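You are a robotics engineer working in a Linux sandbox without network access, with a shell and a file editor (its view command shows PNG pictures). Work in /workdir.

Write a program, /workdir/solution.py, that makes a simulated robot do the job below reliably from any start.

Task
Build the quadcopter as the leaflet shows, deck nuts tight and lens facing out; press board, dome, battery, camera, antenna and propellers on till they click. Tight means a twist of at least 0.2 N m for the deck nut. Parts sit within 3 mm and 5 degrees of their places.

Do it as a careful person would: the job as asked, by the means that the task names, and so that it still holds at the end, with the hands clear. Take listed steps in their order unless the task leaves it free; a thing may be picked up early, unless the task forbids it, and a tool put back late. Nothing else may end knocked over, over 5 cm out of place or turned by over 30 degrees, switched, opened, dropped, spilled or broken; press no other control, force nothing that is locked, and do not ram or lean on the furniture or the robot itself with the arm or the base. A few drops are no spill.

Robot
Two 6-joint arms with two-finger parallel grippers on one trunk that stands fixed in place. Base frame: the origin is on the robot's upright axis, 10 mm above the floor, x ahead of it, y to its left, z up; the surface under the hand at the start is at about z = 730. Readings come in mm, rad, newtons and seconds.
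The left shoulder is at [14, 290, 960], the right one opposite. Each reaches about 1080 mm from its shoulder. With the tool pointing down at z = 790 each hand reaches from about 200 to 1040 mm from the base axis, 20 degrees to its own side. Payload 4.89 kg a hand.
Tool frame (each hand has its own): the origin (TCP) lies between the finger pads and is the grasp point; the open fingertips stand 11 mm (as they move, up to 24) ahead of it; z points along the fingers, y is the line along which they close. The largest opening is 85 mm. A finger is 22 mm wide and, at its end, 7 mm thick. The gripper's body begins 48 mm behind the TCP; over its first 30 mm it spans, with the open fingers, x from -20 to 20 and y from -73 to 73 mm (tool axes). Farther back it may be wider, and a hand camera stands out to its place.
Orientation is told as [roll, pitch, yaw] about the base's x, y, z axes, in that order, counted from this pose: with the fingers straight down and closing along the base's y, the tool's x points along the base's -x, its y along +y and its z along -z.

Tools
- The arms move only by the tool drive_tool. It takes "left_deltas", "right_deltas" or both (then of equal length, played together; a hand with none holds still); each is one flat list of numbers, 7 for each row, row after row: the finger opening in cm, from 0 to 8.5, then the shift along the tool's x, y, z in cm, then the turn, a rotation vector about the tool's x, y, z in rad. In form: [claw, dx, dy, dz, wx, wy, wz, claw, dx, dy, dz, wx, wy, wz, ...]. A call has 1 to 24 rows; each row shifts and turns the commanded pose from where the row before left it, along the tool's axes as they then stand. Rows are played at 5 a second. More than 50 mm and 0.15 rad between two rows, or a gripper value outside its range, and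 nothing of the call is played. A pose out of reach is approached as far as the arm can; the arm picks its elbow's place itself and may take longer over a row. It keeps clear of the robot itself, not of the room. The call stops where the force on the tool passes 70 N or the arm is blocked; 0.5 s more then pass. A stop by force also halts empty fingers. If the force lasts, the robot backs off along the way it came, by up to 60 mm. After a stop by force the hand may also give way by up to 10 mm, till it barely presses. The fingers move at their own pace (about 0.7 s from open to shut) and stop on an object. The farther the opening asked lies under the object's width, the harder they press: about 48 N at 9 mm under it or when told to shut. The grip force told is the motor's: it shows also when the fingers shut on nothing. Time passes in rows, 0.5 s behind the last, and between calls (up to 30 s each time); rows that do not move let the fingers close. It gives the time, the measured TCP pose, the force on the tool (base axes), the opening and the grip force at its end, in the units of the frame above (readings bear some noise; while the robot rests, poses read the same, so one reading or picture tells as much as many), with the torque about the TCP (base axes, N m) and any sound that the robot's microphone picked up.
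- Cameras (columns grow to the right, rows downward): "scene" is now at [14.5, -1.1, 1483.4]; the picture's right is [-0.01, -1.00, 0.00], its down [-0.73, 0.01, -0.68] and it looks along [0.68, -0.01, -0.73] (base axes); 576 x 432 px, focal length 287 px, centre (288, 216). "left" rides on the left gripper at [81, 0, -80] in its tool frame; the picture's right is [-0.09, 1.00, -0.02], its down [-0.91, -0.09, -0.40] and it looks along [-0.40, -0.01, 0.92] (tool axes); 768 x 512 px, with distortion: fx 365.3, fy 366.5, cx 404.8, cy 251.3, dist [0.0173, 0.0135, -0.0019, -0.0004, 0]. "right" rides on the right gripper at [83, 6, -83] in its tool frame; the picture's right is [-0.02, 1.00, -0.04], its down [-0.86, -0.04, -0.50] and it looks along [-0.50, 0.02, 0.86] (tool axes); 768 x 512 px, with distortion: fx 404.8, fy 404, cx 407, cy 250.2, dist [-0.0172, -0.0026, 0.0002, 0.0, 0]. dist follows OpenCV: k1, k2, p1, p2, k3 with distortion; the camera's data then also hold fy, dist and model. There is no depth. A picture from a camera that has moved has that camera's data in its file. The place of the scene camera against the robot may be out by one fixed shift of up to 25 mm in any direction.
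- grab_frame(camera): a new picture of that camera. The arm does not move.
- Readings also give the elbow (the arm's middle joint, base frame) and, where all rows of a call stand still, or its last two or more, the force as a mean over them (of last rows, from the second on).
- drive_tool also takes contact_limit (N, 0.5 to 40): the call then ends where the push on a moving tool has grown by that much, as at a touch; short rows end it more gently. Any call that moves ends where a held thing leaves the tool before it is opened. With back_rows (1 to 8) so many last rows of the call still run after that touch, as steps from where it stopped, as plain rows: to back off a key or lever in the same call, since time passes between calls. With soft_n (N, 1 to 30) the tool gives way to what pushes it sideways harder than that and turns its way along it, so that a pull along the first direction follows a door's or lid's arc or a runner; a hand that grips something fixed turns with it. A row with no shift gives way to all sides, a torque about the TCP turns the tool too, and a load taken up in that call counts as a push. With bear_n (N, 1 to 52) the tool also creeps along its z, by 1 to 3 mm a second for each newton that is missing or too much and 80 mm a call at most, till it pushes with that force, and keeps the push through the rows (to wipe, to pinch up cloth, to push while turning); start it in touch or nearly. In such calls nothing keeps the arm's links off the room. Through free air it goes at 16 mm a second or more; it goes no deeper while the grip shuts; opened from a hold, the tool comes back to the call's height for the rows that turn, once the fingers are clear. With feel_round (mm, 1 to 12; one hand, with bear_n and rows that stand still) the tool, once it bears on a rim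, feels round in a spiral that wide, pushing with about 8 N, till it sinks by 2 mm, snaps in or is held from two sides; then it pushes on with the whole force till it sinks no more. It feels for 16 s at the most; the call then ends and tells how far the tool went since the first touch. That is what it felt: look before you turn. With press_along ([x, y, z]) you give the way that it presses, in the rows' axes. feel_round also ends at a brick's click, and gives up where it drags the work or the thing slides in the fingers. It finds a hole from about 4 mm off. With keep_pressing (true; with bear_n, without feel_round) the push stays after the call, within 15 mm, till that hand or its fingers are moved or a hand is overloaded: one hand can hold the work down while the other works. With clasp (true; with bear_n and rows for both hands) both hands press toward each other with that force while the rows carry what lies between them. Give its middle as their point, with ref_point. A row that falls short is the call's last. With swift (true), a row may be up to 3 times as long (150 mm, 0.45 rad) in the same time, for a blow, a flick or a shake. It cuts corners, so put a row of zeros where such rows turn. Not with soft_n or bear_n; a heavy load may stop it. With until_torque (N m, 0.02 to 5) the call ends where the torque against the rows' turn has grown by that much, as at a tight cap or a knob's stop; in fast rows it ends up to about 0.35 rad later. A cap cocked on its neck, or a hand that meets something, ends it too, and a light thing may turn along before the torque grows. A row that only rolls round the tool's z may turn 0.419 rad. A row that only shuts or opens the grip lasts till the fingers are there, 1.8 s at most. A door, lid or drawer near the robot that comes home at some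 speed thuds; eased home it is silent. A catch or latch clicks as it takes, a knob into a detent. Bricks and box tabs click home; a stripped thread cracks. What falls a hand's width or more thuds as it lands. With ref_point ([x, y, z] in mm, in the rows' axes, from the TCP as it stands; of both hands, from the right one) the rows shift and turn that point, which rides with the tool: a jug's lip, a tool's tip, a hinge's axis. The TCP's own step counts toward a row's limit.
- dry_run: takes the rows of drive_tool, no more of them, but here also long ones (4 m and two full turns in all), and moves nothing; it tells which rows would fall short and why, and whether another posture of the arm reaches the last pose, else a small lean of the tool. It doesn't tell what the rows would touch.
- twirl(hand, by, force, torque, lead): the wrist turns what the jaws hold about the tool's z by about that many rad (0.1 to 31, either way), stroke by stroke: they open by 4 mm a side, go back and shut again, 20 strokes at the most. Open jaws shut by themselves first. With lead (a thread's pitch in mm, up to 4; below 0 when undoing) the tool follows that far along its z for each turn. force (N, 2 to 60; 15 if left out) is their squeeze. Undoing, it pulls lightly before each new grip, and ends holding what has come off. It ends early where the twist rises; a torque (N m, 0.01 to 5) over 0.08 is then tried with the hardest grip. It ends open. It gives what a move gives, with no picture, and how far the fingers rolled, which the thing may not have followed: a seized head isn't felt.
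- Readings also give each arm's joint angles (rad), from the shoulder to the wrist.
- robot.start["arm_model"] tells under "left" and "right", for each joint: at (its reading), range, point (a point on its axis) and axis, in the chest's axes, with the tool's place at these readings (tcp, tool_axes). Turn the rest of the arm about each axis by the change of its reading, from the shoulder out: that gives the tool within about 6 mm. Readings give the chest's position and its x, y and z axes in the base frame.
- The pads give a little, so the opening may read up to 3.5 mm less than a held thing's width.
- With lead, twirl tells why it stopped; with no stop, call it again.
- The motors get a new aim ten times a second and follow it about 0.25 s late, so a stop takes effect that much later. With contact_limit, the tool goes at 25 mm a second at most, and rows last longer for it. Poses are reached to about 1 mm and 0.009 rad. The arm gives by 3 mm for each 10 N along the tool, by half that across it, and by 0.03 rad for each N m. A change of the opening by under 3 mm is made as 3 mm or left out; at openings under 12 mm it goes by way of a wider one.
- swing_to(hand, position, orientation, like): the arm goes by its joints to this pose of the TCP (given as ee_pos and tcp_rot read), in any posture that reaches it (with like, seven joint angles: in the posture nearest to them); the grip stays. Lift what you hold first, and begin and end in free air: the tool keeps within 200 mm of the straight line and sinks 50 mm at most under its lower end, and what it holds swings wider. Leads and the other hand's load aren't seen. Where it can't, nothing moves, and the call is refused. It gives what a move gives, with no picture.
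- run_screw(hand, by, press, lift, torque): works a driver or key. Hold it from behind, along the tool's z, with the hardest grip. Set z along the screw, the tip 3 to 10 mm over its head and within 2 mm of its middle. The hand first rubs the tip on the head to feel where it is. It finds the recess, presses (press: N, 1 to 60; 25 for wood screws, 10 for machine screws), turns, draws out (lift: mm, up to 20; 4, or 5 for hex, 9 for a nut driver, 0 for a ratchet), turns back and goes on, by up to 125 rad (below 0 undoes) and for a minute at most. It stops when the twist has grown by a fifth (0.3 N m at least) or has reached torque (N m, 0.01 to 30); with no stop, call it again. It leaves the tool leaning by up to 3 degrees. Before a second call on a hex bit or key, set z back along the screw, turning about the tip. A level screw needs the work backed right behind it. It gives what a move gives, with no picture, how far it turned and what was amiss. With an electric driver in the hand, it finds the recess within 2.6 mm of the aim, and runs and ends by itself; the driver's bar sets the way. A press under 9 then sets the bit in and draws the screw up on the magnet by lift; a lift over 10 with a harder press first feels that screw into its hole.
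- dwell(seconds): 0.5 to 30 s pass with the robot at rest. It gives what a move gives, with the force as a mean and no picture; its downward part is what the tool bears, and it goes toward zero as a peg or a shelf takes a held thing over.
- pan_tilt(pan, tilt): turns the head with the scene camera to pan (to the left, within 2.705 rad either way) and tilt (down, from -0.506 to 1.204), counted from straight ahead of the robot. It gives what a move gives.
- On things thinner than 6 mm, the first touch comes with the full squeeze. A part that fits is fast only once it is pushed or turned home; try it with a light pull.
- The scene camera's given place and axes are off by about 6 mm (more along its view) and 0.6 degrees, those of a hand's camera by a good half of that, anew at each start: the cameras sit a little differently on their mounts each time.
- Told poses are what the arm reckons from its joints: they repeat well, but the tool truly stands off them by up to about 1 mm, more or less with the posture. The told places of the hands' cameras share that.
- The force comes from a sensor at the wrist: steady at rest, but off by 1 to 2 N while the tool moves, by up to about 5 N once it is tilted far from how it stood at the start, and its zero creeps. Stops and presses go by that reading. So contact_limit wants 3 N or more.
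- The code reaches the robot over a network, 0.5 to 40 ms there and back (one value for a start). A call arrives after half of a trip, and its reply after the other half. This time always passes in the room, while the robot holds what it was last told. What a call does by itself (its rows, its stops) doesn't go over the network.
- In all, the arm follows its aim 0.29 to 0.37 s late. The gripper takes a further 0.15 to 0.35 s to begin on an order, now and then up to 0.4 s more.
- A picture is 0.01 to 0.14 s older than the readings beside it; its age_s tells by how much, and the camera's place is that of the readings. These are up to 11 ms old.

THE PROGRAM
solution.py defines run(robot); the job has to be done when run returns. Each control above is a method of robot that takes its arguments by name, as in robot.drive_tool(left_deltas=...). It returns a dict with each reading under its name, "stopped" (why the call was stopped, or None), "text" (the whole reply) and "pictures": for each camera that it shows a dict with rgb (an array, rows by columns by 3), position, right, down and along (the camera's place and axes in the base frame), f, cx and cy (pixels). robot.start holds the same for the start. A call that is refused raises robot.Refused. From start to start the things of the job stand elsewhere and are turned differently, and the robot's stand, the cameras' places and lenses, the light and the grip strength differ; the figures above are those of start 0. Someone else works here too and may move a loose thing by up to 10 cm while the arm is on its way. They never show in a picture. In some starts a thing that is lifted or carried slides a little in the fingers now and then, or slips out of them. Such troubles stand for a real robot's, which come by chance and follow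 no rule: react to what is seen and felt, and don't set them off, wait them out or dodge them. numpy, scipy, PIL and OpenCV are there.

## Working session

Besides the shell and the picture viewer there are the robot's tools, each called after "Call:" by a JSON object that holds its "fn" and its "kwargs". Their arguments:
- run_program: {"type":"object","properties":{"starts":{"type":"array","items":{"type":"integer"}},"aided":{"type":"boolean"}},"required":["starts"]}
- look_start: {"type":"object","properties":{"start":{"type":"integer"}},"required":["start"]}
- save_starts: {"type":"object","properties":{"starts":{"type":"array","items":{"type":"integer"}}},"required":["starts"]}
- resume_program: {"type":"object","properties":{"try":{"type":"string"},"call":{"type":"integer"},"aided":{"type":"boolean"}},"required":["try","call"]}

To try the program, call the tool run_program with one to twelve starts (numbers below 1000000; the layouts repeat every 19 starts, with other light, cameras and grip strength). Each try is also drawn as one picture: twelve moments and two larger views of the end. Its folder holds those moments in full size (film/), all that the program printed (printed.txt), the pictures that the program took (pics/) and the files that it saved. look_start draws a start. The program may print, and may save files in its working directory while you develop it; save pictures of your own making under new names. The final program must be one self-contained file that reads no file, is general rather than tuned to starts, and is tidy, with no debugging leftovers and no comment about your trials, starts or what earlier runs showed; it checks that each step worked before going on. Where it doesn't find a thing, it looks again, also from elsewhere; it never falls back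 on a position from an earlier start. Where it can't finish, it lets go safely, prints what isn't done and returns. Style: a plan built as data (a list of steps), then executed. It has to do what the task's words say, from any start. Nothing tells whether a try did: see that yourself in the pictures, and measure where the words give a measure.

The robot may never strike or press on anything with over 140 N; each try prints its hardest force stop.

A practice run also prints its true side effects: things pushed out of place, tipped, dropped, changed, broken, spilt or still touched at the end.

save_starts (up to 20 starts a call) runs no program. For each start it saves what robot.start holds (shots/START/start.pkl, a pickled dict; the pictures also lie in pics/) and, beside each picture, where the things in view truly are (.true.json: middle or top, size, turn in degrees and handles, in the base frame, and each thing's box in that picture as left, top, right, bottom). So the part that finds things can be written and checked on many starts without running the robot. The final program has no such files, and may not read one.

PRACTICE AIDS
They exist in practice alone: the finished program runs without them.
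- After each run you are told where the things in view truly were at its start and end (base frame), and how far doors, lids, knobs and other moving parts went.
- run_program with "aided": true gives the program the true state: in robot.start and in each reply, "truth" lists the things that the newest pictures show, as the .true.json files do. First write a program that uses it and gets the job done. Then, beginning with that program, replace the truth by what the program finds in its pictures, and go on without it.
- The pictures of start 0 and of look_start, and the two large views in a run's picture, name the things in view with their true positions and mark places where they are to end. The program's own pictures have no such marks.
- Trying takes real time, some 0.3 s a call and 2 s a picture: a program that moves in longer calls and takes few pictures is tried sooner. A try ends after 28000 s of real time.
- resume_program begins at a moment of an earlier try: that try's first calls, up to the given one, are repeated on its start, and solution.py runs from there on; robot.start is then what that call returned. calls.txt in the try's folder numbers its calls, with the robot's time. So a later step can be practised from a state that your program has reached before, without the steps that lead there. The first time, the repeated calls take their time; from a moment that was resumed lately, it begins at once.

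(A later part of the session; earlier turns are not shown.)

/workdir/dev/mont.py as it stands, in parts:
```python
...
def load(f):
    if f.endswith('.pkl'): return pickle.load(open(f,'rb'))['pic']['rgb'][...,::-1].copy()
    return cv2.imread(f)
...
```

```bash
cd /workdir && cat src/h_build.py src/i_plan.py src/d_table.py | grep -v '#DBG'
```

```text
# ----------------------------------------------------------------------------
# Building
# ----------------------------------------------------------------------------

SITE_REACH = 780.0  # how far the frame may be from either arm's upright axis
TIGHT = 0.2  # N m
STROKE = 2.8  # the wrist turns a nut from minus to plus this angle
SLACK = 2.6  # a nut is turned back by this angle to leave the arms free
FORCES = (12, 22, 32, 42, 52)  # a part is pressed with one after the other till it clicks


@dataclass(frozen=True, eq=False)
class Seat:
    """Where a part goes on its host, which is another seat's part or else the frame."""
    kind: Kind
    pose: np.ndarray
    lead: float  # at this height above its seat the part meets its pegs or rim
    play: float  # at this height it is safely on them
    host: "Seat" = None
    tips: bool = False  # pressing the part home would tip the frame, unless the other hand holds that down
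    bay: tuple = ()  # half the length and width of a part that goes into a square rim


def footprint(pose):
    """Convex outlines that cover the finished quadcopter and the fingers that work on it."""
    return [apply(pose, oblong(118, 52, at=(-9, 0))),
            *(apply(pose @ turn(z=sign * np.pi / 4), oblong(145, 34)) for sign in SIGNS)]


def painted(outlines):
    layer = np.zeros(GRID.shape[:2], np.uint8)
    for outline in outlines:
        paint(layer, outline)
    return layer > 0


class Builder(Handler):
    """The steps of the plan."""

    def __init__(self, robot):
        super().__init__(robot)
        self.fitted = {}  # for each seat, its part's pose in the frame's axes
        self.fast = set()  # the seats whose parts have clicked or are screwed down
        self.rigid = False  # the arms and the plate have been measured under the nuts

    # The site

    def site_costs(self, poses, trapped):
        """For poses of the frame: how far each lacks room, is awkward for the hands or needs things moved."""
        table, origin, centres = self.table, shift(600), poses[:, :2, 3]
        points = GRID[::4, ::4][painted(footprint(origin))[::4, ::4]] - origin[:2, 3]
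        spots = cells(points @ poses[:, :2, :2].transpose(0, 2, 1) + centres[:, None]).astype(np.float32)
        cost = np.interp(sample(table.clutter, spots).min(1), (-20, 0, 6), (1000, 6, 0))
        cost += np.interp(sample(distances(table.mat), spots).max(1), (5, 25, 100), (0, 20, 1000))
        cost += 0.2 * np.maximum(0, 170 - sample(table.wall, cells(centres))) + 0.004 * norm(centres - [620, 0])
        cost += sum(np.maximum(0, norm(centres - hand.chain.points[0, :2]) - SITE_REACH) for hand in self.hands)
        cost += 20 * np.maximum(0, np.abs((poses[:, :2, 0] * unit(centres)).sum(1)) - 0.55)
        moves = [apart(levelled(self.frame.pose, table.z), pose) for pose in poses]
        cost += [(0.7 + len(self.fitted)) * (distance > 0.1) + 0.004 * distance + 0.3 * angle
                 for distance, angle in moves]
        for part in table.parts:
            if part.kind is not FRAME or part is trapped:
                gap = sample(distances(painted([apply(part.pose, part.shape.corners)])), spots).min(1)
                cost += np.interp(gap, (-40, 0, 15), (100, 60, 0)) if part is trapped else gap < 6
        return cost

    def choose_site(self, trapped):
        """A pose for the frame with room round it, with an end toward each hand and with few parts to be moved."""
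        now = levelled(self.frame.pose, self.table.z)
        places = np.array([shift(x, y, self.table.z) for x in range(430, 800, 10) for y in range(-290, 300, 10)])
        batches = [now[None]] + [places @ turn(z=heading(now) + angle) for angle in np.radians(np.arange(-90, 91, 15))]
        cost = np.concatenate([self.site_costs(poses, trapped) for poses in batches])
        return np.vstack(batches)[cost.argmin()]

    def intruders(self):
        """The loose parts on the site."""
        return [part for part in self.table.parts if part.kind is not FRAME
                and (painted([apply(part.pose, part.shape.corners)]) & self.site).any()]

    def way_to(self, site):
        """The best way to carry the frame to a site, by its waist unless a part lies in the way there."""
        ways = [self.onward(way, site) for way in self.grasps(self.frame, self.grips(FRAME.grips))]
        if all(way.cost > 10 for way in ways):
            ways += [self.onward(way, site, 3 + 3 * tilt(way.grip @ DOWN))
                     for way in self.grasps(self.frame, list(self.pinches(self.frame)))]
        return cheapest(ways)

    def take_off(self, seat):
        """Set a part aside that only lies on its seat."""
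        part = Part(seat.kind, self.table.shapes[seat.kind], self.frame.pose @ self.fitted[seat], False)
        self.record(seat, None)
        self.table.parts.append(part)
        self.set_aside(part)

    def take_site(self, trapped=None):
        """Make room and put the frame there, away from a part that may be trapped under it.
        Arms that are not yet screwed down would fall off on the way, so they come off first."""
        site = self.choose_site(trapped)
        self.site = painted(footprint(site))
        for _ in range(24):
            distance, angle = apart(site, self.frame.pose)
            if self.intruders() or tilt(self.frame.pose) > 0.6:
                self.set_aside([*self.intruders(), self.frame][0])
            elif distance < 4 and angle < 0.04 and self.frame.rests:
                return
            elif self.fitted and not self.fast:
                self.take_off(max(self.fitted, key=lambda seat: seat.pose[2, 3]))
            elif way := self.way_to(site):
                self.move(way)
            else:
                self.set_aside(self.frame)
        raise Setback("the frame does not get to its site")

    def set_out(self, _):
        """Put the frame where both hands can work on it, and see that all else still lies where it did."""
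        self.take_site()
        self.survey()

    # What is fitted

    def place_of(self, seat):
        """The pose that a seat's part is to have."""
        host = self.frame.pose @ self.fitted.get(seat.host, np.eye(4))
        return host @ shift(*(self.table.scale - 1) * seat.pose[:3, 3]) @ seat.pose

    def spins(self, seat):
        """The turns in which a part fits its seat."""
        folds = seat.kind.folds or 12
        return [turn(z=2 * np.pi * k / folds) for k in range(folds)]

    def bodies(self, *but):
        """The frame (seat None) and the fitted parts, but for some, as blockers."""
        return [(self.table.shapes[seat.kind if seat else FRAME], self.frame.pose @ pose, -0.1)
                for seat, pose in {None: np.eye(4), **self.fitted}.items() if seat not in but]

    def record(self, seat, pose):
        """Make a part one with the frame or, with no pose, count it as loose again."""
        if pose is None:
            del self.fitted[seat]
        else:
            spin = min(self.spins(seat), key=lambda spin: apart(pose @ spin, self.place_of(seat))[1])
            self.fitted[seat] = inverse(self.frame.pose) @ pose @ spin
        self.snags, self.tried = [], []
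        used = Counter(seat.kind for seat in self.fitted)
        self.loose = [kind for kind in LOOSE for _ in range(kind.count - used[kind])]
        members = [(FRAME, np.eye(4))] + [(seat.kind, pose) for seat, pose in self.fitted.items()]
        groups = [[apply(pose, self.table.scale * corners) for kind, pose in members for corners in kind.solids[group]]
                  for group in range(3)]
        self.frame.shape = Shape(*groups, pitch=2.5)

    def locate(self, views, seat, reaches=(5, 3, 2, 1.5)):
        """The pose of the bare frame (seat None) or of one fitted part, which has some play on it."""
        shape, others = self.table.shapes[seat.kind if seat else FRAME], self.bodies(seat)
        pose = self.frame.pose @ self.fitted.get(seat, np.eye(4))
        telling = [view for view in views if len(view.edges_of(shape, pose, others)) > 60]
        return refine(telling, shape, pose, RESTING, reaches, others)

    def measure(self, _):
        """See from all round just how the fitted parts stand on the frame."""
        views = self.look_round(self.active, self.frame.middle)
        if not self.table.follow(self.frame, views, 10, 0.2):
            raise Setback("the quadcopter is not where it was")
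        poses = {seat: self.locate(views, seat) for seat in (None, *self.fitted)}
        self.frame.pose = poses.pop(None)
        for seat, pose in poses.items():
            self.record(seat, pose)
        self.rigid = True

    def sight(self, view, seat):
        """Find the quadcopter in a picture and then, more exactly, the seat's host. Gives the seat's pose."""
        view.blockers += [(gripper(round(hand.width)), hand.pose, 3) for hand in self.hands if hand.steadying]
        if not any(self.table.follow(self.frame, [view], *search) for search in ((5, 0.06), (20, 0.4), (2, 0, FAINT))):
            raise Setback("the quadcopter is not where it was")
        if seat.host:
            self.frame.pose = self.locate([view], seat.host) @ inverse(self.fitted[seat.host])
        elif not self.rigid:
            self.frame.pose = self.locate([view], None, (2, 1.5))
        return self.place_of(seat)

    def sits(self, views, seat):
        """Whether pictures show a fitted part on its seat."""
        shape, others = self.table.shapes[seat.kind], self.bodies(seat) + [part.body() for part in self.intruders()]
        found = self.frame.pose @ self.fitted[seat]
        if len(views) > 1:
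            found = align(views, shape, found, 2, 0.7, 0.06, others)
        found = refine(views, shape, found, (0.1, 0.1, 2, 0.003, 0.003, 0.05), (5, 3, 2, 1.5), others)
        score, gap = edge_score(views, shape, found, others) / seat.kind.crisp, (found - self.place_of(seat))[2, 3]
        return score > FAINT and gap < 2.5 if seat in self.fast else score > FAIR and gap < seat.play

    def inspect(self, hand, seat):
        """After a hand has let a fitted part go: note whether it has clicked, and see that it sits."""
        if "snap" in hand.heard:
            self.fast.add(seat)
        view = hand.look()
        self.sight(view, seat)
        if not self.sits([view], seat):
            raise Setback(f"the {seat.kind.name} does not seem to sit on its seat")

    def review(self, views):
        """Also see that the parts that only lie on their seats still do."""
        super().review(views)
        for seat in [seat for seat in self.fitted if seat not in self.fast]:
            pose = self.frame.pose @ self.fitted[seat]
            near = [view for view in in_sight(views, self.table.shapes[seat.kind], pose)
                    if norm(view.eye - pose[:3, 3]) < 300]
            if len(near) > 1 and not self.sits(near, seat):
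                self.record(seat, None)

    # Laying a part on its seat

    def way_on(self, seat, grasps):
        """The best way from one of some grasps to a seat, or None. The hand's camera should end over the frame."""
        ways = []
        for way, spin in itertools.product(sorted(grasps, key=lambda way: way.cost)[:8], self.spins(seat)):
            goal = self.place_of(seat) @ spin
            aside = norm((goal @ way.grip @ way.hand.mount - self.frame.pose)[:2, 3])
            ways.append(self.onward(way, goal, 0.004 * aside))
        return cheapest(ways)

    def fetch(self, seat):
        """Take a part for a seat, after righting it or clearing the way if need be. None if one lies on the seat."""
        before = set(self.fitted)
        for moves in range(12):
            if not self.frame.rests:
                self.take_site(self.frame)
            self.site = painted(footprint(self.frame.pose))
            intruders = sorted(self.intruders(), key=lambda part: (part.kind is seat.kind, -part.middle[2]))
            parts = intruders[:1] or self.parts_of(seat.kind)
            if before - set(self.fitted):
                raise Setback("a part that was fitted has come off again")
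            for part in self.table.parts:
                if part.kind is seat.kind and self.lies_on(part, seat):
                    self.table.parts.remove(part)
                    return self.record(seat, part.pose)
            grasps = [way for part in parts if part.kind is seat.kind and part.upright
                      for way in self.grasps(part, self.grips(part.kind.grips))]
            way = self.way_on(seat, grasps)
            if way and not way.blockers:
                cramp = min(grasp.cost for grasp in grasps)
                detour = cramp > 2.5 and self.way_aside(way.part)
                if detour and detour.cost < cramp - 2:
                    self.move(detour)
                    continue
                self.pick(way)
                return way
            part = way.blockers[0] if way and self.frame not in way.blockers else parts[0]
            way = self.way_aside(part)
            if not way or self.frame in way.blockers and (part.rests or len(self.snags) > 2):
                self.take_site(part)
            elif part.upright and moves % 4 == 3:
                self.take_site()
            else:
                self.move(way)
        raise Setback(f"there is no way to bring the {seat.kind.name} to its seat")

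    def askew(self, seat, pose):
        """Whether a part is turned off the ways in which it fits its seat."""
        turns = [abs(heading(inverse(self.place_of(seat) @ spin) @ pose)) for spin in self.spins(seat)]
        return seat.kind.folds in (1, 2) and min(turns) > 0.06

    def lies_on(self, part, seat):
        """Whether a loose part has come to lie on its seat's pegs or in its rim."""
        miss = inverse(self.place_of(seat)) @ part.pose
        near = norm(miss[:2, 3]) < 1.5 and miss[2, 3] < seat.play
        return near and tilt(miss) < 0.1 and not self.askew(seat, part.pose)

    def home_in(self, hand, goal):
        """Bring the held part to a pose, as nearly as the arm's steps of a millimetre allow."""
        hand.line(goal @ inverse(hand.held.pose), 40, rest=1)
        for _ in range(3):
            miss = (goal - hand.pose @ hand.held.pose)[:2, 3]
            if np.abs(miss).max() < 0.6:
                break
            hand.line(shift(*miss.round()) @ hand.aim, rest=1)

    def hook_in(self, hand, seat, goal):
        """Dip one corner of the held part into its bay, draw it into the bay's corner and tip the part level."""
        half, goal = self.table.scale * np.array(seat.bay), inverse(self.frame.pose) @ goal
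        signs = np.array(max(CORNERS, key=lambda signs: norm(apply(goal, [*half * signs, 0]))))
        corner, lean = goal @ shift(*half * signs), np.cross(UP, [*2.1 * signs / half, 0])

        def tool(reach, height, share):
            dip = about(corner, [*reach * signs, height, *lean * share])
            return self.frame.pose @ dip @ goal @ inverse(hand.held.pose)

        hand.feel(tool(-2.5, 8, 1))
< truncated lines 289-311 >
...k_in(hand, seat, goal)
            else:
                self.home_in(hand, shift(z=lead + 2) @ goal)
            hand.feel(shift(z=-gap() - 2) @ hand.aim, 8)
            if gap() > seat.play:
                hand.bear(8)
            if seat.play < gap() < lead - 2:
                hand.bear(8, feel_round=2)
            if gap() <= seat.play:
                goal = self.sight(self.regard(hand), seat) @ spin
                pose = hand.pose @ hand.held.pose
                near = gap() <= seat.play + 1 and norm((pose - goal)[:2, 3]) < 2
                if "snap" in hand.heard or near and not self.askew(seat, pose):
                    return
            hand.line(shift(z=lead + 3 - gap()) @ hand.pose, 40, rest=1)
        raise Setback(f"the {seat.kind.name} does not go on to its seat")

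    def lay(self, seat, push=False):
        """Put a part on its seat and, if told so, push it home before letting go."""
        way = seat not in self.fitted and self.fetch(seat)
        if not way:
            return
        self.enter(way, seat)
        way.hand.push_home(FORCES * push)
        miss = inverse(self.place_of(seat)) @ self.let_go(way.hand).pose
        self.record(seat, self.place_of(seat) @ shift(z=seat.lead * (seat.play > seat.lead)) @ turn(z=heading(miss)))
        self.inspect(way.hand, seat)

    # Making it fast

    def approach(self, seat, grips):
        """Bring a free hand over a fitted part, with its camera away from the other hand. Gives its way."""
        part = Part(seat.kind, self.table.shapes[seat.kind], shift(z=3) @ self.frame.pose @ self.fitted[seat])
        ways = [way for way in self.grasps(part, grips) if not way.hand.steadying]
        for way in ways:
            tool = part.pose @ way.grip
            room = sum(apart(hand.pose, tool @ way.hand.mount)[0] for hand in self.hands if hand.steadying)
            way.cost += 0.2 * apart(way.hand.pose, tool)[1] - 0.05 * room
        if not (way := cheapest(ways)):
            self.take_site()
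            raise Setback(f"the {seat.kind.name} was out of reach")
        self.travel(way.hand, shift(z=35) @ part.pose @ way.grip, way.width and way.width + MARGIN)
        self.sight(way.hand.look(), seat)
        return way

    def steady(self, seat):
        """Keep the frame from tipping or turning: the hand on the side away from a seat grips a motor there or,
        while the arms are loose, rather the frame's own end."""
        scale, place, centre = self.table.scale, self.place_of(seat)[:3, 3], self.frame.pose[:3, 3]
        helper = max(self.hands, key=lambda hand: hand.sign * np.cross(place, centre)[2])
        holds = [(pose @ shift(scale * (MOTOR_RADIUS - HOLES_RADIUS), 0, 15 * scale) @ turn(y=lean), 24 * scale)
                 for lean in (0.45, 0.33)
                 for arm, pose in self.fitted.items() if arm.kind in ARMS and pose[0, 3] * seat.pose[0, 3] < 0]
        if seat.kind is NUT and seat.pose[0, 3] > 0:
            holds += [(shift(scale * BATTERY_X - 3, 0, 8) @ turn(z=np.pi) @ turn(y=lean), 70 * scale)
                      for lean in (0.5, 0.44)]
        grips = [(hold @ turn(z=np.pi) @ DOWN @ shift(z=-fingertip(width)), width) for hold, width in holds]
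        ways = [way for way in self.grasps(self.frame, grips) if way.hand is helper]
        for way in ways:
            wrist = apply(self.frame.pose @ way.grip, -200 * UP)
            way.cost -= 0.05 * way.width + helper.sign * np.cross(unit(place), wrist)[2] / 200
        if not (way := cheapest(ways)):
            self.take_site()
            raise Setback("nothing was within reach to hold the frame by")
        self.travel(helper, self.frame.pose @ way.grip @ shift(z=-45), way.width + MARGIN)
        self.sight(helper.look(), seat)
        if helper.feel(self.frame.pose @ way.grip) > 3:
            raise Setback("the fingers met something on their way to hold the frame")
        if helper.clamp(way.width) > 3:
            raise Setback("the frame is not well held")
        if seat.tips:
            helper.bear(14, keep_pressing=True)
        helper.steadying = True

    def press_on(self, seat):
        """Put a part on its seat and press it till it clicks: between the fingers, or else with their tips."""
        fresh = seat not in self.fitted and not seat.tips
        self.lay(seat, fresh)
        crown = self.table.shapes[seat.kind].corners[:, 2].max() / self.table.scale
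        for listed in (seat.kind.grips, [(0, crown, 0, angle) for angle in ALL_ROUND])[fresh:]:
            if seat in self.fast:
                return
            if seat.tips:
                self.steady(seat)
            way = self.approach(seat, self.grips(listed))
            way.hand.heard = ""
            tool = shift(z=2 if way.width else -2) @ self.frame.pose @ self.fitted[seat] @ way.grip
            if way.hand.feel(tool, 20) > seat.play + 2:
                raise Setback(f"the fingers met something on their way to the {seat.kind.name}")
            way.hand.clamp(way.width, 30 * (seat.kind is DOME))
            way.hand.push_home(FORCES)
            self.stand_clear()
            self.inspect(way.hand, seat)
        if seat not in self.fast:
            print(f"The {seat.kind.name} sits on its seat and was pressed with full force, but no click was heard.")

    # The deck nuts

    def reach_nut(self, seat):
        """Hold the frame with one hand and bring the other over a nut. Gives the way that this one takes."""
        self.steady(seat)
        return self.approach(seat, self.grips([(0, 7.5, 20, angle) for angle in ALL_ROUND]))

    def regrip(self, way, seat, wrist):
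        """Take a new grip on a nut, with the wrist at an angle. Gives the twist that was read with open fingers."""
        hand = way.hand
        if hand.opening < way.width:
            hand.ease()
            hand.grip(way.width + MARGIN)
            hand.rise(6)
        hand.roll(wrist)
        hand.feel(shift(*(self.sight(hand.look(), seat) @ way.grip)[:3, 3]) @ turn(z=heading(hand.aim @ DOWN)) @ DOWN)
        zero = hand.twist
        if hand.clamp(way.width) > 3:
            raise Setback("the deck nut is not between the fingers")
        return zero

    def run_down(self, seat):
        """Put a nut on its stud, run it down stroke by stroke till it meets the plate, and slacken it a little."""
        self.lay(seat)
        way = self.reach_nut(seat)
        for _ in range(14):
            self.regrip(way, seat, -STROKE)
            way.hand.bear(8, 3)
            if way.hand.roll(STROKE, 0.3, bear_n=8, until_torque=0.12):
                break
        else:
            raise Setback("the deck nut does not run down its thread")
        if way.hand.wrist < SLACK - STROKE:
            self.regrip(way, seat, SLACK - STROKE)
        way.hand.roll(way.hand.wrist - SLACK)
        self.record(seat, self.place_of(seat))
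        self.fast |= set(self.fitted)
        self.stand_clear()
        self.inspect(way.hand, seat)

    def straighten(self, _):
        """The arms have play on their pegs: where a motor stands aside, shut the fingers on it where it is to be."""
        motor = MOTOR_RADIUS - HOLES_RADIUS
        for allowed in (1.0, 1.3, 1.6, 2.0):
            self.measure(None)
            arms = [seat for seat, pose in self.fitted.items() if seat.kind in ARMS
                    and abs(apply(inverse(self.place_of(seat)) @ self.frame.pose @ pose, [motor, 0, 0])[1]) > allowed]
            if not arms:
                return
            for seat in arms:
                way = self.approach(seat, self.grips([(motor, 15, 30, 0)]))
                if way.hand.feel(self.place_of(seat) @ way.grip) > 3:
                    raise Setback("the fingers met something on their way to a motor")
                way.hand.grip(0)
                way.hand.grip(way.width + MARGIN)
                way.hand.rise(30)
                self.record(seat, self.place_of(seat))

    def tighten(self, seat):
        """Turn a nut on, at last in small steps, till its twist is well over what is asked."""
        way, twists = self.reach_nut(seat), [0.0, 0.0]
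        for _ in range(8):
            zero = self.regrip(way, seat, -STROKE)
            way.hand.roll(STROKE, 0.12, until_torque=0.15)
            while way.hand.wrist < STROKE - 0.1 and np.mean(twists[-2:]) < 1.8 * TIGHT:
                way.hand.roll(way.hand.wrist + 0.1, rest=1)
                twists = sorted([*twists, way.hand.twist - zero])
            if np.mean(twists[-2:]) > 1.35 * TIGHT:
                self.stand_clear()
                return self.inspect(way.hand, seat)
        raise Setback("the deck nut does not get tight")


# ----------------------------------------------------------------------------
# The plan
# ----------------------------------------------------------------------------

TRIES = 10


@dataclass(frozen=True)
class Step:
    text: str
    action: callable
    seat: Seat = None


def make_plan():
    """The steps in the leaflet's order. The frame's x points to its camera bay."""
    motors = ((YELLOW_ARM, YELLOW_PROPELLER, 45), (RED_ARM, RED_PROPELLER, 135), (YELLOW_ARM, YELLOW_PROPELLER, -135),
              (RED_ARM, RED_PROPELLER, -45))
    arms = [Seat(kind, turn(z=np.radians(angle)) @ shift(HOLES_RADIUS, 0, FRAME_TOP), 7.5, 3.2)
            for kind, _, angle in motors]
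    plate = Seat(PLATE, shift(z=ARM_TOP), 10.5, 3.2)
    nuts = [Seat(NUT, shift(sign * STUD_X, 0, DECK_TOP), 5.2, 7) for sign in SIGNS]
    clicking = [Seat(BOARD, shift(z=BOSS_TOP - ARM_TOP), 6, 4, plate),
                Seat(DOME, shift(z=DECK_TOP - ARM_TOP), 4.5, 3, plate),
                Seat(ANTENNA, shift(ANTENNA_X, 0, FRAME_TOP) @ turn(z=np.pi / 2), 8, 5, tips=True),
                Seat(CAMERA, shift(CAMERA_X, 0, FRAME_TOP), 4.8, 3.3, tips=True, bay=(10, 10)),
                Seat(BATTERY, shift(BATTERY_X, 0, FRAME_TOP) @ turn(z=np.pi / 2), 4.8, 3.3, tips=True, bay=(28, 12))]
    clicking += [Seat(kind, shift(MOTOR_RADIUS - HOLES_RADIUS, 0, MOTOR_TOP - FRAME_TOP), 7.8, 5, arm)
                 for (_, kind, _), arm in zip(motors, arms)]
    return [Step("find the parts", lambda builder, _: builder.get_bearings()),
            Step("set out the frame", Builder.set_out),
            *(Step(f"lay a {seat.kind.name} on the frame", Builder.lay, seat) for seat in (*arms, plate)),
            *(Step("run a deck nut down", Builder.run_down, seat) for seat in nuts),
            Step("set the arms straight", Builder.straighten),
            *(Step("tighten a deck nut", Builder.tighten, seat) for seat in nuts),
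            Step("look the clamped arms over", Builder.measure),
            *(Step(f"press the {seat.kind.name} on", Builder.press_on, seat) for seat in clicking)]


def run(robot):
    builder, plan, done, setbacks = Builder(robot), make_plan(), set(), Counter()

    def left():
        return [step for step in plan if step not in done or step.seat and step.seat not in builder.fitted]

    def attempt(action, *arguments):
        try:
            action(*arguments)
        except Exception as setback:  # whatever has gone wrong, the hands are still to be got clear
            print(f"Setback: {setback}")
            return False
        return True

    in_order = True
    while left() and setbacks[step := left()[0]] < TRIES:
        if not in_order:
            in_order = attempt(builder.recover)
        elif in_order := attempt(step.action, builder, step.seat):
            done.add(step)
        setbacks[step] += not in_order
    if left():
        any(attempt(builder.stand_clear) for _ in range(3))
        print("Not done:", "; ".join(step.text for step in left()))
    for hand in builder.hands:
        attempt(builder.travel, hand, hand.parking)


# ----------------------------------------------------------------------------
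# The table top as a grid of cells
# ----------------------------------------------------------------------------

CELL = 2.0
GRID = np.stack(np.meshgrid(np.arange(260, 1020, CELL), np.arange(-780, 780, CELL), indexing="ij"), -1)


def disc(radius):
    return cv2.getStructuringElement(cv2.MORPH_ELLIPSE, (2 * round(radius / CELL) + 1,) * 2)


def morph(mask, operation, radius):
    return cv2.morphologyEx(mask.astype(np.uint8), operation, disc(radius)) > 0


def distances(mask):
    """How far each cell lies outside the mask; negative inside it."""
    outside, inside = (cv2.distanceTransform(part.astype(np.uint8), cv2.DIST_L2, 5) for part in (~mask, mask))
    return CELL * np.clip(outside - inside, -500, 500)


def cells(points):
    """Column and row in the grid."""
    return ((np.asarray(points)[..., :2] - GRID[0, 0]) / CELL)[..., ::-1]


def paint(layer, points, value=1):
    """Fill the convex outline of the points."""
    cv2.fillConvexPoly(layer, cv2.convexHull(np.int32(cells(points).round())), value)
    return layer


def patches(mask, least, most=np.inf):
    """The places of the cells of each connected patch whose area lies between the bounds."""
    _, labels, stats, _ = cv2.connectedComponentsWithStats(mask.astype(np.uint8), connectivity=4)
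    areas = stats[:, cv2.CC_STAT_AREA] * CELL ** 2
    return [labels == k for k in np.flatnonzero((areas > least) & (areas < most)) if k]


class Sheet:
    """A picture laid flat on the table, its colours balanced against the grey of the mat."""

    def __init__(self, view, z):
        self.view, self.z = view, z
        points = np.dstack([GRID, np.full(GRID.shape[:2], z)])
        pixels = view.project(points)
        steep = norm(GRID - view.eye[:2]) < 1.6 * (view.eye[2] - z)
        self.seen = steep & (sample(view.open_sight(), pixels / 4) > 0.99)
        rgb = sample(cv2.GaussianBlur(np.float32(view.rgb), (0, 0), 0.9), pixels) + 4
        greyish = self.seen & (rgb.min(2) > np.maximum(50, 0.75 * rgb.max(2)))
        rgb /= np.median(rgb[greyish], axis=0) if greyish.any() else 128
        self.hue, self.saturation, self.light = cv2.split(cv2.cvtColor(rgb, cv2.COLOR_RGB2HSV))
        level = np.log(rgb.mean(2))
        slope = np.hypot(*(cv2.Sobel(level, -1, dx, 1 - dx, scale=1 / 8) for dx in (1, 0)))
        self.marked = self.seen & ((self.saturation > 0.09) | (slope > 0.06))
        plain = patches(morph(self.seen & ~self.marked, cv2.MORPH_OPEN, 6), 0)
        self.bare = max(plain, key=np.sum, default=np.zeros_like(self.seen))

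    def tinted(self, hue, width, saturation):
        off = np.abs((self.hue - hue + 180) % 360 - 180)
        return self.seen & (off < width) & (self.saturation > saturation) & (self.light > 0.3)

    def behind(self, points):
        """The places on the table that some points hide."""
        eye = self.view.eye
        return eye + (points - eye) * (eye[2] - self.z) / np.maximum(eye[2] - points[:, 2:], 10)

    def place(self, patch, height):
        """Where the middle of a patch lies if it shows something at that height."""
        eye = self.view.eye
        return eye[:2] + (GRID[patch].mean(0) - eye[:2]) * (1 - height / (eye[2] - self.z))
```

```bash
cd /workdir && ls runs/062_start175/pics | awk -F_ '$1>=636 && $1<=662' ; cat runs/062_start175/pics/648_right.json | head -c 1500; echo; sed -n 1,140p src/e_find.py | grep -v '#DBG'
```

```text
637_right.json
637_right.png
639_right.json
639_right.png
642_right.json
642_right.png
645_right.json
645_right.png
648_right.json
648_right.png
651_right.json
651_right.png
655_right.json
655_right.png
{"position": [688.7, -85.3, 915.3], "right": [-0.8596, -0.5098, -0.0346], "down": [-0.4737, 0.7696, 0.428], "along": [-0.1915, 0.3843, -0.9031], "f": 317.2, "cx": 392.2, "cy": 252.6, "fy": 316.2, "dist": [-0.0178, 0.0189, 0.0016, -0.0006, 0], "model": "radial", "age_s": 0.022}


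# ----------------------------------------------------------------------------
# Finding the frame in uncalibrated pictures, and calibrating a camera on it
# ----------------------------------------------------------------------------


def levelled(pose, z=None):
    return shift(*pose[:2, 3], pose[2, 3] if z is None else z) @ turn(z=heading(pose))


@cache
def sized_frame(scale):
    return Shape(*frame_solids(), scale)


def size_up(view, pose, span, swing):
    """The frame's edge score, scale and pose as they appear in one picture."""
    def fit(scale, near, *search):
        place = align([view], sized_frame(scale), near, *search)
        return edge_score([view], sized_frame(scale), place), scale, place

    _, scale, pose = best(fit(scale, pose, span, 2.5, swing) for scale in np.arange(84, 110, 3) / 100)
    _, scale, pose = best(fit(round(scale + step / 100, 2), pose, 3, 0.75, 0.03) for step in range(-3, 4))
    pose = refine([view], sized_frame(scale), pose, (3, 3, 3, 0.01, 0.01, 0.05))
    return edge_score([view], sized_frame(scale), pose), scale, pose


def best(fits):
    return max(fits, key=lambda fit: fit[0], default=None)


def in_sight(views, shape, pose, share=0.9):
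    """The views that show most of a body, the nearest first."""
    points = apply(pose, shape.points[::1 + len(shape.points) // 60])
    return sorted((view for view in views if view.sees(points).mean() >= share),
                  key=lambda view: norm(view.eye - points.mean(0)))


def spot_frame(views, z):
    """The frame's rough pose, or None: it is a long grey thing with bare mat around it."""
    sheets = [Sheet(view, z) for view in views]
    seen = np.maximum(sum(sheet.seen for sheet in sheets), 1).astype(np.float32)
    bare = [morph(sheet.bare, cv2.MORPH_OPEN, 14) for sheet in sheets]
    grey = sum(sheet.seen & ~free & (sheet.saturation < 0.25) for sheet, free in zip(sheets, bare)) / seen
    bare = sum(bare) / seen
    offsets = GRID[:131, :131] - GRID[65, 65]
    angles, likeness = np.arange(18) * np.pi / 18, []
    for angle in angles:
        along, across = np.moveaxis(np.abs(offsets @ turn(z=angle)[:2, :2]), 2, 0)
        outside = np.maximum(along - 90, across - 33)
        zones = (grey, outside < 0), (bare, (outside > 10) & (outside < 30))
        likeness.append(sum(cv2.filter2D(layer, -1, zone / zone.sum()) for layer, zone in zones))
    likeness = np.array(likeness)
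    for _ in range(5):
        k, row, column = np.unravel_index(likeness.argmax(), likeness.shape)
        likeness[:, norm(GRID - GRID[row, column]) < 30] = 0
        middle = shift(*GRID[row, column], z) @ turn(z=angles[k])
        found = best(size_up(view, middle @ turn(z=angle) @ shift(11), 28, 0.2)
                     for view in in_sight(views, sized_frame(1.0), middle, 0.75)[:3] for angle in (0, np.pi))
        if found and found[0] > 0.3:
            return levelled(found[2])
    return None


def calibrate(views, pose):
    """From one camera's pictures of the frame: the correction of the camera's told pose, the frame's pose,
    the kit's scale and the worst picture's edge score."""
    _, scales, placed = zip(*(size_up(view, pose, 25, 0.06) for view in views))
    shapes = [sized_frame(scale) for scale in scales]
    spread = np.array([4, 4, 4, 0.01, 0.01, 0.01, 20, 20, 20, 0.0005, 0.0005, 0.2, 0.1])
    guess = np.zeros(13)
    for reach, slack in ((2, 20), (4, 1.5), (3, 1), (2, 0.6), (2, 0.6), (1.5, 0.5)):
        matches = [Match.find(view, shape, place, reach) for view, shape, place in zip(views, shapes, placed)]
        if not all(matches):
            return np.eye(4), pose, 1.0, 0.0

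        def misses(trial):
            moved, correction = pose @ nudge(trial[6:12]), nudge(trial)
            return np.concatenate([match.misses(apply(moved, match.points * (1 + trial[12]) / scale),
                                                match.view.told @ correction) for match, scale in zip(matches, scales)])

        guess = gauss_newton(misses, 0.3 * np.concatenate([match.weights for match in matches]), guess, spread, slack)
        scale, place = 1 + guess[12], pose @ nudge(guess[6:12])
        scales, shapes, placed = zip(*[(scale, Shape(*frame_solids(), scale), place)] * len(views))
        for view in views:
            view.pose = view.told @ nudge(guess)
    return nudge(guess), place, scale, min(edge_score([view], shapes[0], place) for view in views)


# ----------------------------------------------------------------------------
# What lies where
# ----------------------------------------------------------------------------

CLUTTER_HEIGHT, BOX_HEIGHT, WALL_HEIGHT = 42.0, 60.0, 280.0
WALL_SLOPE = 0.2  # the leaflet stands recede with height
SURE, CLEAR, FAIR, FAINT = 0.8, 0.72, 0.55, 0.38  # edge scores, as shares of a kind's usual one
RESTING = (8, 8, 0.001, 1e-5, 1e-5, 0.2)  # how far a pose may be off its guess
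LEANING = (8, 8, 2, 0.05, 0.05, 0.2)
UP = np.array([0.0, 0.0, 1.0])


@dataclass(eq=False)
class Part:
    kind: Kind
    shape: Shape
    pose: np.ndarray
    rests: bool = True  # on the bare table, so that its height and tilt are known
    score: float = 1.0

    @property
    def middle(self):
        return apply(self.pose, self.shape.middle)

    @property
    def upright(self):
        return self.rests and tilt(self.pose) < 1

    def body(self, swell=0.5):
        return self.shape, self.pose, swell

    def distance(self, points):
        return self.shape.distance(apply(inverse(self.pose), points))


class Table:
    """The mat, the things on it that are not of the kit, and the kit's parts."""

    def __init__(self, z, scale):
        self.z, self.scale = z, scale
        self.shapes = {kind: Shape(*kind.solids, scale) for kind in (FRAME, *LOOSE)}
        self.parts = []
        self.mat = np.zeros(GRID.shape[:2], bool)
        self.wall = self.clutter = self.boxes = distances(self.mat)

    def rested(self, kind, pose):
        """The pose, raised or lowered till the part touches the table."""
        return shift(z=self.z - apply(pose, self.shapes[kind].corners)[:, 2].min()) @ pose
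```

View /workdir/runs/062_start175/film.png

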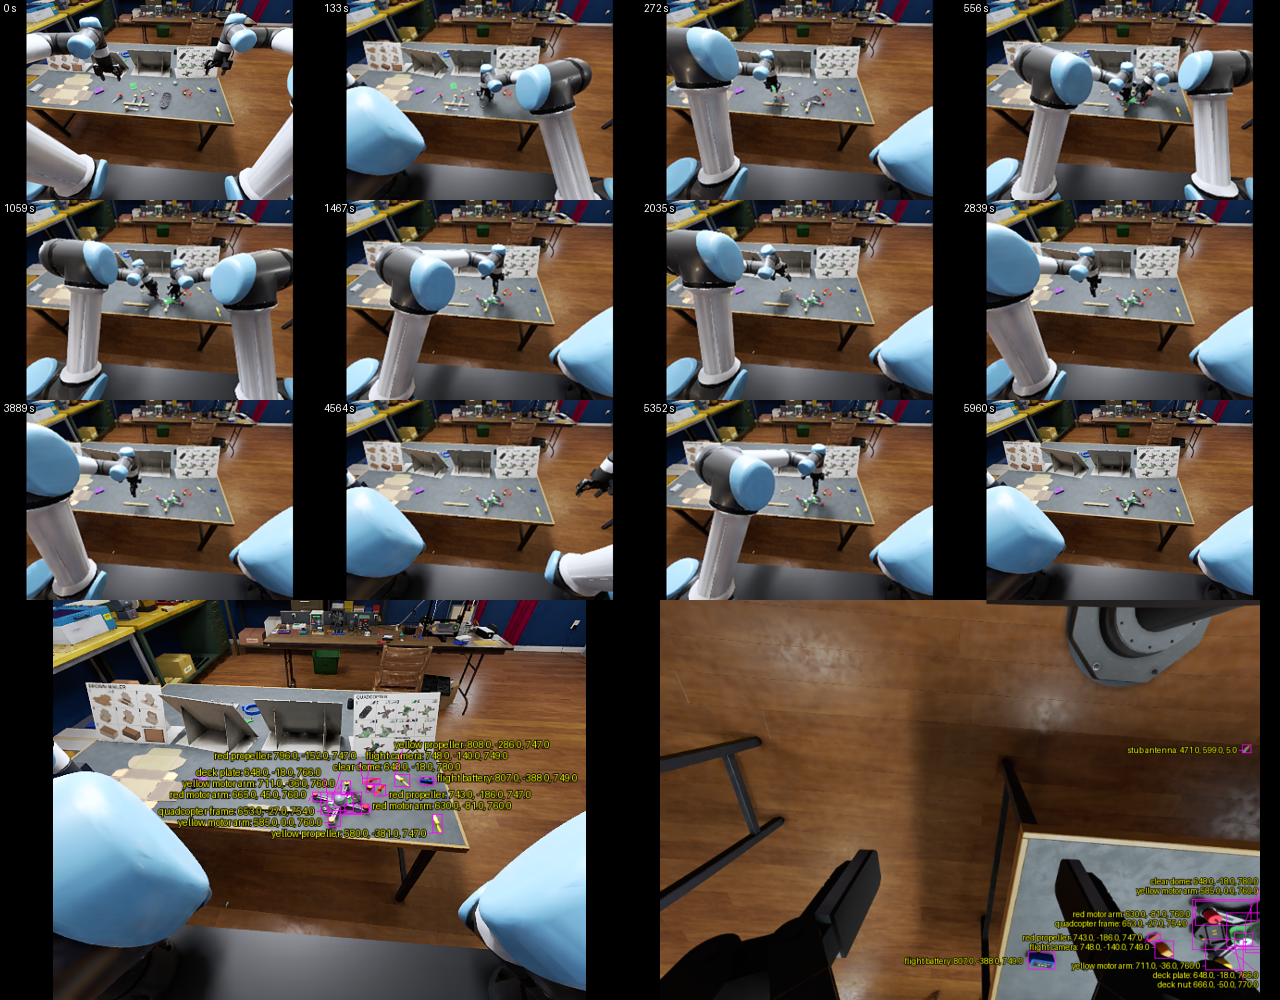

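```bash
cd /workdir && cat dev/sheet.py; cat dev/load.py; sed -n 140,309p src/e_find.py | grep -v '#DBG'
```

```text
"""sheet.py RUNDIR firstcall lastcall [scale] [cols]: the pictures taken in those calls"""
import sys,glob,cv2,numpy as np
d=glob.glob(f'runs/{sys.argv[1]}*')[0];a,b=int(sys.argv[2]),int(sys.argv[3]);k=float((sys.argv[4:]+[0.4])[0]);cols=int((sys.argv[5:]+[5])[0])
calls=[int(l.split()[0]) for l in open(d+'/calls.txt') if 'grab_frame' in l]
fs=sorted([f for f in glob.glob(d+'/pics/*.png') if not f.split('/')[-1].startswith('000')],key=lambda f:int(f.split('/')[-1].split('_')[0]))
print(len(calls),len(fs))
ims=[]
for c,f in zip(calls,fs):
    if a<=c<=b:
        im=cv2.resize(cv2.imread(f),None,fx=k,fy=k,interpolation=cv2.INTER_AREA);cv2.putText(im,f'{c} {f.split("/")[-1][:-4]}',(4,16),0,.5,(0,255,255),1);ims.append(im)
while len(ims)%cols: ims.append(ims[0]*0)
cv2.imwrite('/tmp/sheet.png',np.vstack([np.hstack(ims[i:i+cols]) for i in range(0,len(ims),cols)]))
import os
os.environ['OMP_NUM_THREADS']='1';os.environ['OPENBLAS_NUM_THREADS']='1'
import glob,time
for _f in sorted(glob.glob('/workdir/src/*.py')): exec(compile(open(_f).read(),_f,'exec'))
exec(open('/workdir/dev/tools.py').read())
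def dbg(*a): print(*[round(float(x),3) if isinstance(x,(float,np.floating)) else x for x in a])
def P6(T): return np.r_[T[:3,3],np.degrees(rotvec(T))]
def loadv(f):
    d=pickle.load(open(f,'rb'));v=View.__new__(View)
    v.rgb=cv2.imdecode(d['png'],1).astype(np.float32)
    for k in ('told','pose','focal','centre','lens','tool','side','width'): setattr(v,k,d[k])
    v.fields={};v.blockers=[(gripper(round(v.width)),v.tool,1.0)];v.n=int(f[-8:-4]);return v
def loadrun(d):
    log,seen=pickle.load(open(d+'/log.pkl','rb'));V={}
    for k,n in log: V.setdefault(k,[]).append(loadv(f'{d}/v{n:04d}.pkl'))
    T={}
    for t in seen: T[(t['name'],*t['centre'])]=t
    return V,list(T.values())
def save(n,im): cv2.imwrite(f'/workdir/v/{n}.png',im)
def bgr(v): return np.ascontiguousarray(v.rgb[...,::-1]).astype(np.uint8)
_src=open('/workdir/dev/dbg.py').read()
exec(_src[_src.index('def _seats'):_src.index('def _full')]+_src[_src.index('def restore'):_src.index('def dbg_mark')])
CANDS=[]
def rdir(r): return glob.glob(f'/workdir/runs/{r}*')[0]
class _R: start=pickle.load(open('/workdir/shots/0/start.pkl','rb'))
def at(r,n):
    """view n of run r and the builder's belief at the next picture"""
    d=rdir(r);v=loadv(f'{d}/v{n:04d}.pkl');return v,belief(f'{d}/v{n:04d}.pkl')
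def belief(f):
    b=Builder(_R);b.plan=make_plan();restore(b,b.plan,pickle.load(open(f,'rb'))['state']);b.S=_seats(b.plan);return b
def full(r,n):
    import zlib
    d=pickle.loads(zlib.decompress(open(f'{rdir(r)}/state{n:04d}.z','rb').read()))
    class R: start=d['start']
    b=Builder(R);b.plan=make_plan();restore(b,b.plan,d);b.S=_seats(b.plan);return b
def shown(v,b,k=1):
    im=cv2.resize(bgr(v),None,fx=k,fy=k,interpolation=cv2.INTER_CUBIC)
    B=[(p.shape,p.pose,(0,255,0)) for p in b.table.parts]+[(h.held.shape,v.tool@h.held.pose,(255,0,255)) for h in b.hands if h.held]
    for s,p,c in B:
        for u in v.trace(s,p,v.edges_of(s,p,[(a,q,0) for a,q,_ in B if q is not p]))[0]: cv2.circle(im,tuple(int(x) for x in ((u+.5)*k-.5)*4),2,c,-1,cv2.LINE_AA,2)
    return im

    def patch_of(self, kind):
        return self.scale * np.array([kind.patch[0], 0, kind.patch[1]])

    def around(self, place, *but, reach=130):
        return [part for part in self.parts if part not in but
                and norm(part.middle[:2] - place[:2]) < reach + part.shape.radius]

    def covered(self, sheet, margin, parts=None):
        """The cells that parts, by default all known ones, hide in a picture."""
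        layer = np.zeros(self.mat.shape, np.uint8)
        for part in self.parts if parts is None else parts:
            for solid in part.shape.solids:
                corners = apply(part.pose, solid)
                paint(layer, np.vstack([corners, sheet.behind(corners)]) if margin else sheet.behind(corners))
        return morph(layer, cv2.MORPH_DILATE, margin)

    def outline(self, sheets):
        """Find the mat's extent, and the wall of leaflet stands behind it."""
        seen = sum(sheet.seen for sheet in sheets)
        bare = morph(sum(sheet.bare for sheet in sheets) > 0.5 * seen, cv2.MORPH_CLOSE, 4)
        free = morph(bare | (sum(self.covered(sheet, 14) & sheet.seen for sheet in sheets) > 0.4 * seen),
                     cv2.MORPH_OPEN, 20)
        behind = ~np.maximum.accumulate(free[::-1], axis=0)[::-1] & (GRID[..., 0] > 760)
        self.mat = paint(np.zeros(self.mat.shape, np.uint8), GRID[morph(bare, cv2.MORPH_OPEN, 20)]) > 0
        self.wall = distances(morph(behind & (self.mat[GRID[:, 0, 0] > 760].any(0) | (seen == 0)), cv2.MORPH_CLOSE, 50))

    def chart(self, sheets):
        """Mark what is neither bare mat nor a known part."""
        bare = sum(sheet.bare for sheet in sheets)
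        unknown = [sheet.marked & ~self.covered(sheet, 8) for sheet in sheets]
        purple = sum(sheet.tinted(*PURPLE) & marked for sheet, marked in zip(sheets, unknown))
        self.clutter = distances(morph(morph((sum(unknown) > bare) & self.mat, cv2.MORPH_OPEN, 4), cv2.MORPH_CLOSE, 6))
        self.boxes = distances(morph(purple > bare, cv2.MORPH_OPEN, 22))

    def room(self, points):
        """How far each point stays from the things that are not of the kit."""
        height, places = points[:, 2] - self.z, np.clip(cells(points), 0, np.array(self.mat.shape[::-1]) - 1)
        wall = np.maximum(sample(self.wall, places) + WALL_SLOPE * height, height - WALL_HEIGHT)
        things = [np.maximum(sample(layer, places), height - top)
                  for layer, top in ((self.clutter, CLUTTER_HEIGHT), (self.boxes, BOX_HEIGHT))]
        return np.min([wall / 3, *things], axis=0)

    def seeds(self, kind, sheet):
        """Places in a picture where an unknown thing has about the colour and size of this kind."""
        _, height, area, _ = kind.patch
        if kind.tint:
            mask = morph(morph(sheet.tinted(*kind.tint), cv2.MORPH_CLOSE, 6) & ~self.covered(sheet, 2), cv2.MORPH_OPEN,
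                         2)
        else:
            mask = sheet.seen & self.mat & ~morph(sheet.bare, cv2.MORPH_OPEN, 10) & ~self.covered(sheet, 4)
            mask = morph(mask & ~morph(sheet.saturation > 0.2, cv2.MORPH_DILATE, 2), cv2.MORPH_OPEN, 0.2 * area ** 0.5)
        places = [sheet.place(patch, height) for patch in patches(mask, 0.3 * area, 2.6 * area)]
        near = (morph(self.mat, cv2.MORPH_DILATE, 6) & (self.wall > -60)).astype(np.float32)
        return [place for place in places if sample(near, cells(place)[None])[0] > 0.5]

    def leads(self, kinds, sheets):
        """Places where parts of these kinds may lie, from the likeliest on."""
        hints = [place for kind in set(kinds) for sheet in sheets for place in self.seeds(kind, sheet)]
        hints += 3 * [GRID[patch].mean(0) for patch in patches(self.clutter < 0, 100, 8000)]
        leads = []
        while hints:
            near = max((norm(hints - place) < 12 for place in hints), key=np.sum)
            leads.append(np.array(hints)[near].mean(0))
            hints = [place for place in hints if near.sum() > 1 and norm(place - leads[-1]) > 60]
        return leads

    def guesses(self, kind, place, rests):
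        """Poses in which the kind's patch lies at a place, each with the range of turns that it stands for."""
        for rest in rests:
            folds = kind.folds if abs(rest[2, 2]) > 0.9 else 1
            count = max(1, 12 // folds) if folds else 1
            for k in range(count):
                pose = shift(*place) @ turn(z=k * np.pi / 6) @ rest @ shift(*-self.patch_of(kind))
                yield self.rested(kind, pose), np.pi / 12 * (folds > 0)

    def settle(self, part, views):
        """The part with its pose refined. If it lies about as on the bare table, it is taken to lie just so."""
        others = [other.body() for other in self.around(part.middle)]
        pose, rests, free = part.pose, False, not part.rests or (part.kind.leans and len(views) > 2)
        if free:
            pose = refine(views, part.shape, pose, LEANING, others=others)
        lean = min((swivel(pose[:3, :3] @ rest[2, :3], UP) for rest in part.kind.rests), key=norm)
        resting = self.rested(part.kind, about(pivot_of(part.shape, pose), [0, 0, 0, *lean]) @ pose)
        if not free or norm(apply(resting, part.shape.corners) - apply(pose, part.shape.corners)).max() < 2.5:
            pose, rests = refine(views, part.shape, resting, RESTING, others=others), True
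        if part.kind is BOARD and len(views) > 2:
            pose = pose @ self.lettering(pose, views)
        return replace(part, pose=pose, rests=rests,
                       score=edge_score(views, part.shape, pose, others) / part.kind.crisp)

    def lettering(self, pose, views):
        """The quarter turns that point the board's x at its lettering; its print is then palest toward -y."""
        spots = self.scale * lathe([(radius, 8.6) for radius in range(7, 13)], sides=60)
        colours = [sample(np.float32(view.rgb), view.project(apply(pose, spots))) + 1 for view in views]
        x, y, _ = min((colour[:, 1] / colour[:, 2] for colour in colours), key=np.mean) @ spots
        return turn(z=np.pi / 2 * round(np.arctan2(x, -y) / (np.pi / 2)))

    def follow(self, part, views, span=5.0, swing=0.06, least=FAIR):
        """Update a part's pose from new pictures. False if they do not show it near where it was."""
        self.parts.remove(part)
        others = [other.body() for other in self.around(part.middle)]
        pose = align(views, part.shape, part.pose, span, 1.5 + span / 50, swing, others) if span > 5 else part.pose
        found = self.settle(replace(part, pose=align(views, part.shape, pose, min(span, 5), 1, 0.06, others)), views)
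        self.parts.append(part)
        if found.score > least:
            part.pose, part.rests = found.pose, found.rests
        return found.score > least

    def shows(self, view, part):
        """False if a part is in full sight and yet the picture has no trace of it."""
        others = [other.body() for other in self.around(part.middle, part)]
        hidden = len(view.edges_of(part.shape, part.pose, others)) < 40
        return hidden or edge_score([view], part.shape, part.pose, others) > 0.1

    def likeness(self, part, sheets):
        """The part's score, lessened where its outline lacks its colours or lies over bare mat."""
        outlines = np.array([self.covered(sheet, 0, [part]) & sheet.seen for sheet in sheets])

        def share(masks):
            return max(1, (outlines & list(masks)).sum()) / max(1, outlines.sum())

        tint, usual = part.kind.tint, part.kind.patch[3]
        greyish = usual < 0.5 or not tint
        hidden = greyish and apply(part.pose, self.patch_of(part.kind))[2] < part.middle[2] - 3
        tinted = share(sheet.tinted(*tint) for sheet in sheets) / usual if tint and not hidden else 1
        grey = share(sheet.saturation < 0.2 for sheet in sheets) if greyish else 1
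        bare = share(morph(sheet.bare, cv2.MORPH_OPEN, 14) for sheet in sheets)
        return float(part.score * min(1.0, 2.2 * tinted, 2.2 / tinted, 2.8 * grey ** 2) - 2 * max(0.0, bare - 0.15))

    def identify(self, kind, place, sheets):
        """The part of this kind that fits the pictures best near a place."""
        shape = self.shapes[kind]
        around = np.vstack([ring(share * shape.radius, self.z + 10, place, 8) for share in (0.3, 0.9, 1.5)])
        ranks = {sheet: norm(sheet.view.eye - around[0]) * (4 - 3 * sheet.view.sees(around).mean()) for sheet in sheets}
        sheets = sorted(sheets, key=ranks.get)[:3]
        views = [sheet.view for sheet in sheets]
        poses = [align(views[:2], shape, pose, 12, 2, swing)
                 for pose, swing in self.guesses(kind, place, kind.rests + kind.leans)]
        poses = sorted(poses, key=lambda pose: -edge_score(views, shape, pose))[:3]
        fits = [self.settle(Part(kind, shape, align(views, shape, pose, 2, 0.7, 0.04)), views) for pose in poses]
        return max((replace(part, score=self.likeness(part, sheets)) for part in fits), key=lambda part: part.score)

    def spot(self, wanted, sheets):
        """Add the wanted parts (a kind for each) that the pictures show: sure fits first, then fair ones."""
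        wanted, fair = list(wanted), []

        def admit(part):
            if part.kind in wanted and all(norm(part.middle - other.middle) > 14 for other in self.parts):
                wanted.remove(part.kind)
                self.parts.append(part)

        for kind in dict.fromkeys(wanted):
            seeds = [place for sheet in sheets for place in self.seeds(kind, sheet)]
            for _ in range(12):
                if not seeds or kind not in wanted:
                    break
                near = max((norm(seeds - place) < 9 for place in seeds), key=np.sum)
                part = self.identify(kind, np.array(seeds)[near].mean(0), sheets)
                seeds = list(np.array(seeds)[~near])
                if part.score > SURE:
                    admit(part)
                elif part.score > FAIR:
                    fair.append(part)
        for part in sorted(fair, key=lambda part: -part.score):
            admit(part)
```

```bash
cd /workdir && cat > /tmp/tri.py <<'E'
import glob,json,numpy as np
d='runs/062_start175'
calls=[int(l.split()[0]) for l in open(d+'/calls.txt') if 'grab_frame' in l]
fs=sorted([f for f in glob.glob(d+'/pics/*.json') if not f.split('/')[-1].startswith('000') and 'true' not in f],key=lambda f:int(f.split('/')[-1].split('_')[0]))
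np.set_printoptions(precision=2,suppress=True)
for c,f in zip(calls,fs):
    if 600<=c<=670:
        j=json.load(open(f));p=np.array(j['position']);a=np.array(j['along'])
        print(c,f.split('/')[-1],p,a,'hits',(p+a*(760-p[2])/a[2]).round())
E
python /tmp/tri.py; python dev/sheet.py 062_start175 636 667 0.45 3
```

```text
600 648_right.json [688.7 -85.3 915.3] [-0.19  0.38 -0.9 ] hits [656. -19. 760.]
603 651_right.json [687.7 -86.  881.3] [-0.19  0.38 -0.9 ] hits [662. -34. 760.]
607 655_right.json [687.2 -86.  873.1] [-0.19  0.38 -0.9 ] hits [664. -38. 760.]
615 664_right.json [687.3 -86.1 911.7] [-0.19  0.38 -0.9 ] hits [655. -22. 760.]
617 666_right.json [807.6 -96.1 914.3] [ 0.39  0.16 -0.91] hits [875. -68. 760.]
619 668_right.json [808.3 -96.2 877.8] [ 0.39  0.16 -0.9 ] hits [859. -75. 760.]
624 673_right.json [809.1 -98.9 844.5] [ 0.39  0.18 -0.91] hits [845. -82. 760.]
627 676_right.json [582.2  28.  917.2] [ 0.32 -0.27 -0.91] hits [638. -19. 760.]
630 679_right.json [582.8  28.1 877.7] [ 0.32 -0.27 -0.91] hits [625.  -7. 760.]
633 682_right.json [588.   34.6 870.4] [ 0.3  -0.3  -0.91] hits [624.  -2. 760.]
641 690_right.json [586.6  34.  908.1] [ 0.3  -0.3  -0.91] hits [636. -15. 760.]
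643 693_right.json [522.9 230.2 921.4] [ 0.21 -0.37 -0.91] hits [560. 165. 760.]
645 695_right.json [540.1 193.1 886.9] [ 0.21 -0.36 -0.91] hits [570. 142. 760.]
648 698_right.json [546.  181.1 875.8] [ 0.21 -0.36 -0.91] hits [573. 135. 760.]
658 708_left.json [549.9 171.1 969.8] [ 0.   -0.48 -0.88] hits [551.  57. 760.]
660 710_left.json [448.  200.4 929.8] [ 0.58 -0.52 -0.62] hits [607.  58. 760.]
662 712_left.json [547.1 110.9 978.3] [ 0.25 -0.02 -0.97] hits [603. 107. 760.]
664 714_left.json [448.2  22.  929.7] [ 0.61  0.49 -0.62] hits [616. 155. 760.]
666 716_left.json [549.7  50.6 969.8] [ 0.06  0.48 -0.87] hits [565. 166. 760.]
669 720_right.json [ 400.8 -501.3 1109.5] [ 0.42 -0.02 -0.91] hits [ 564. -510.  760.]
939 939
```

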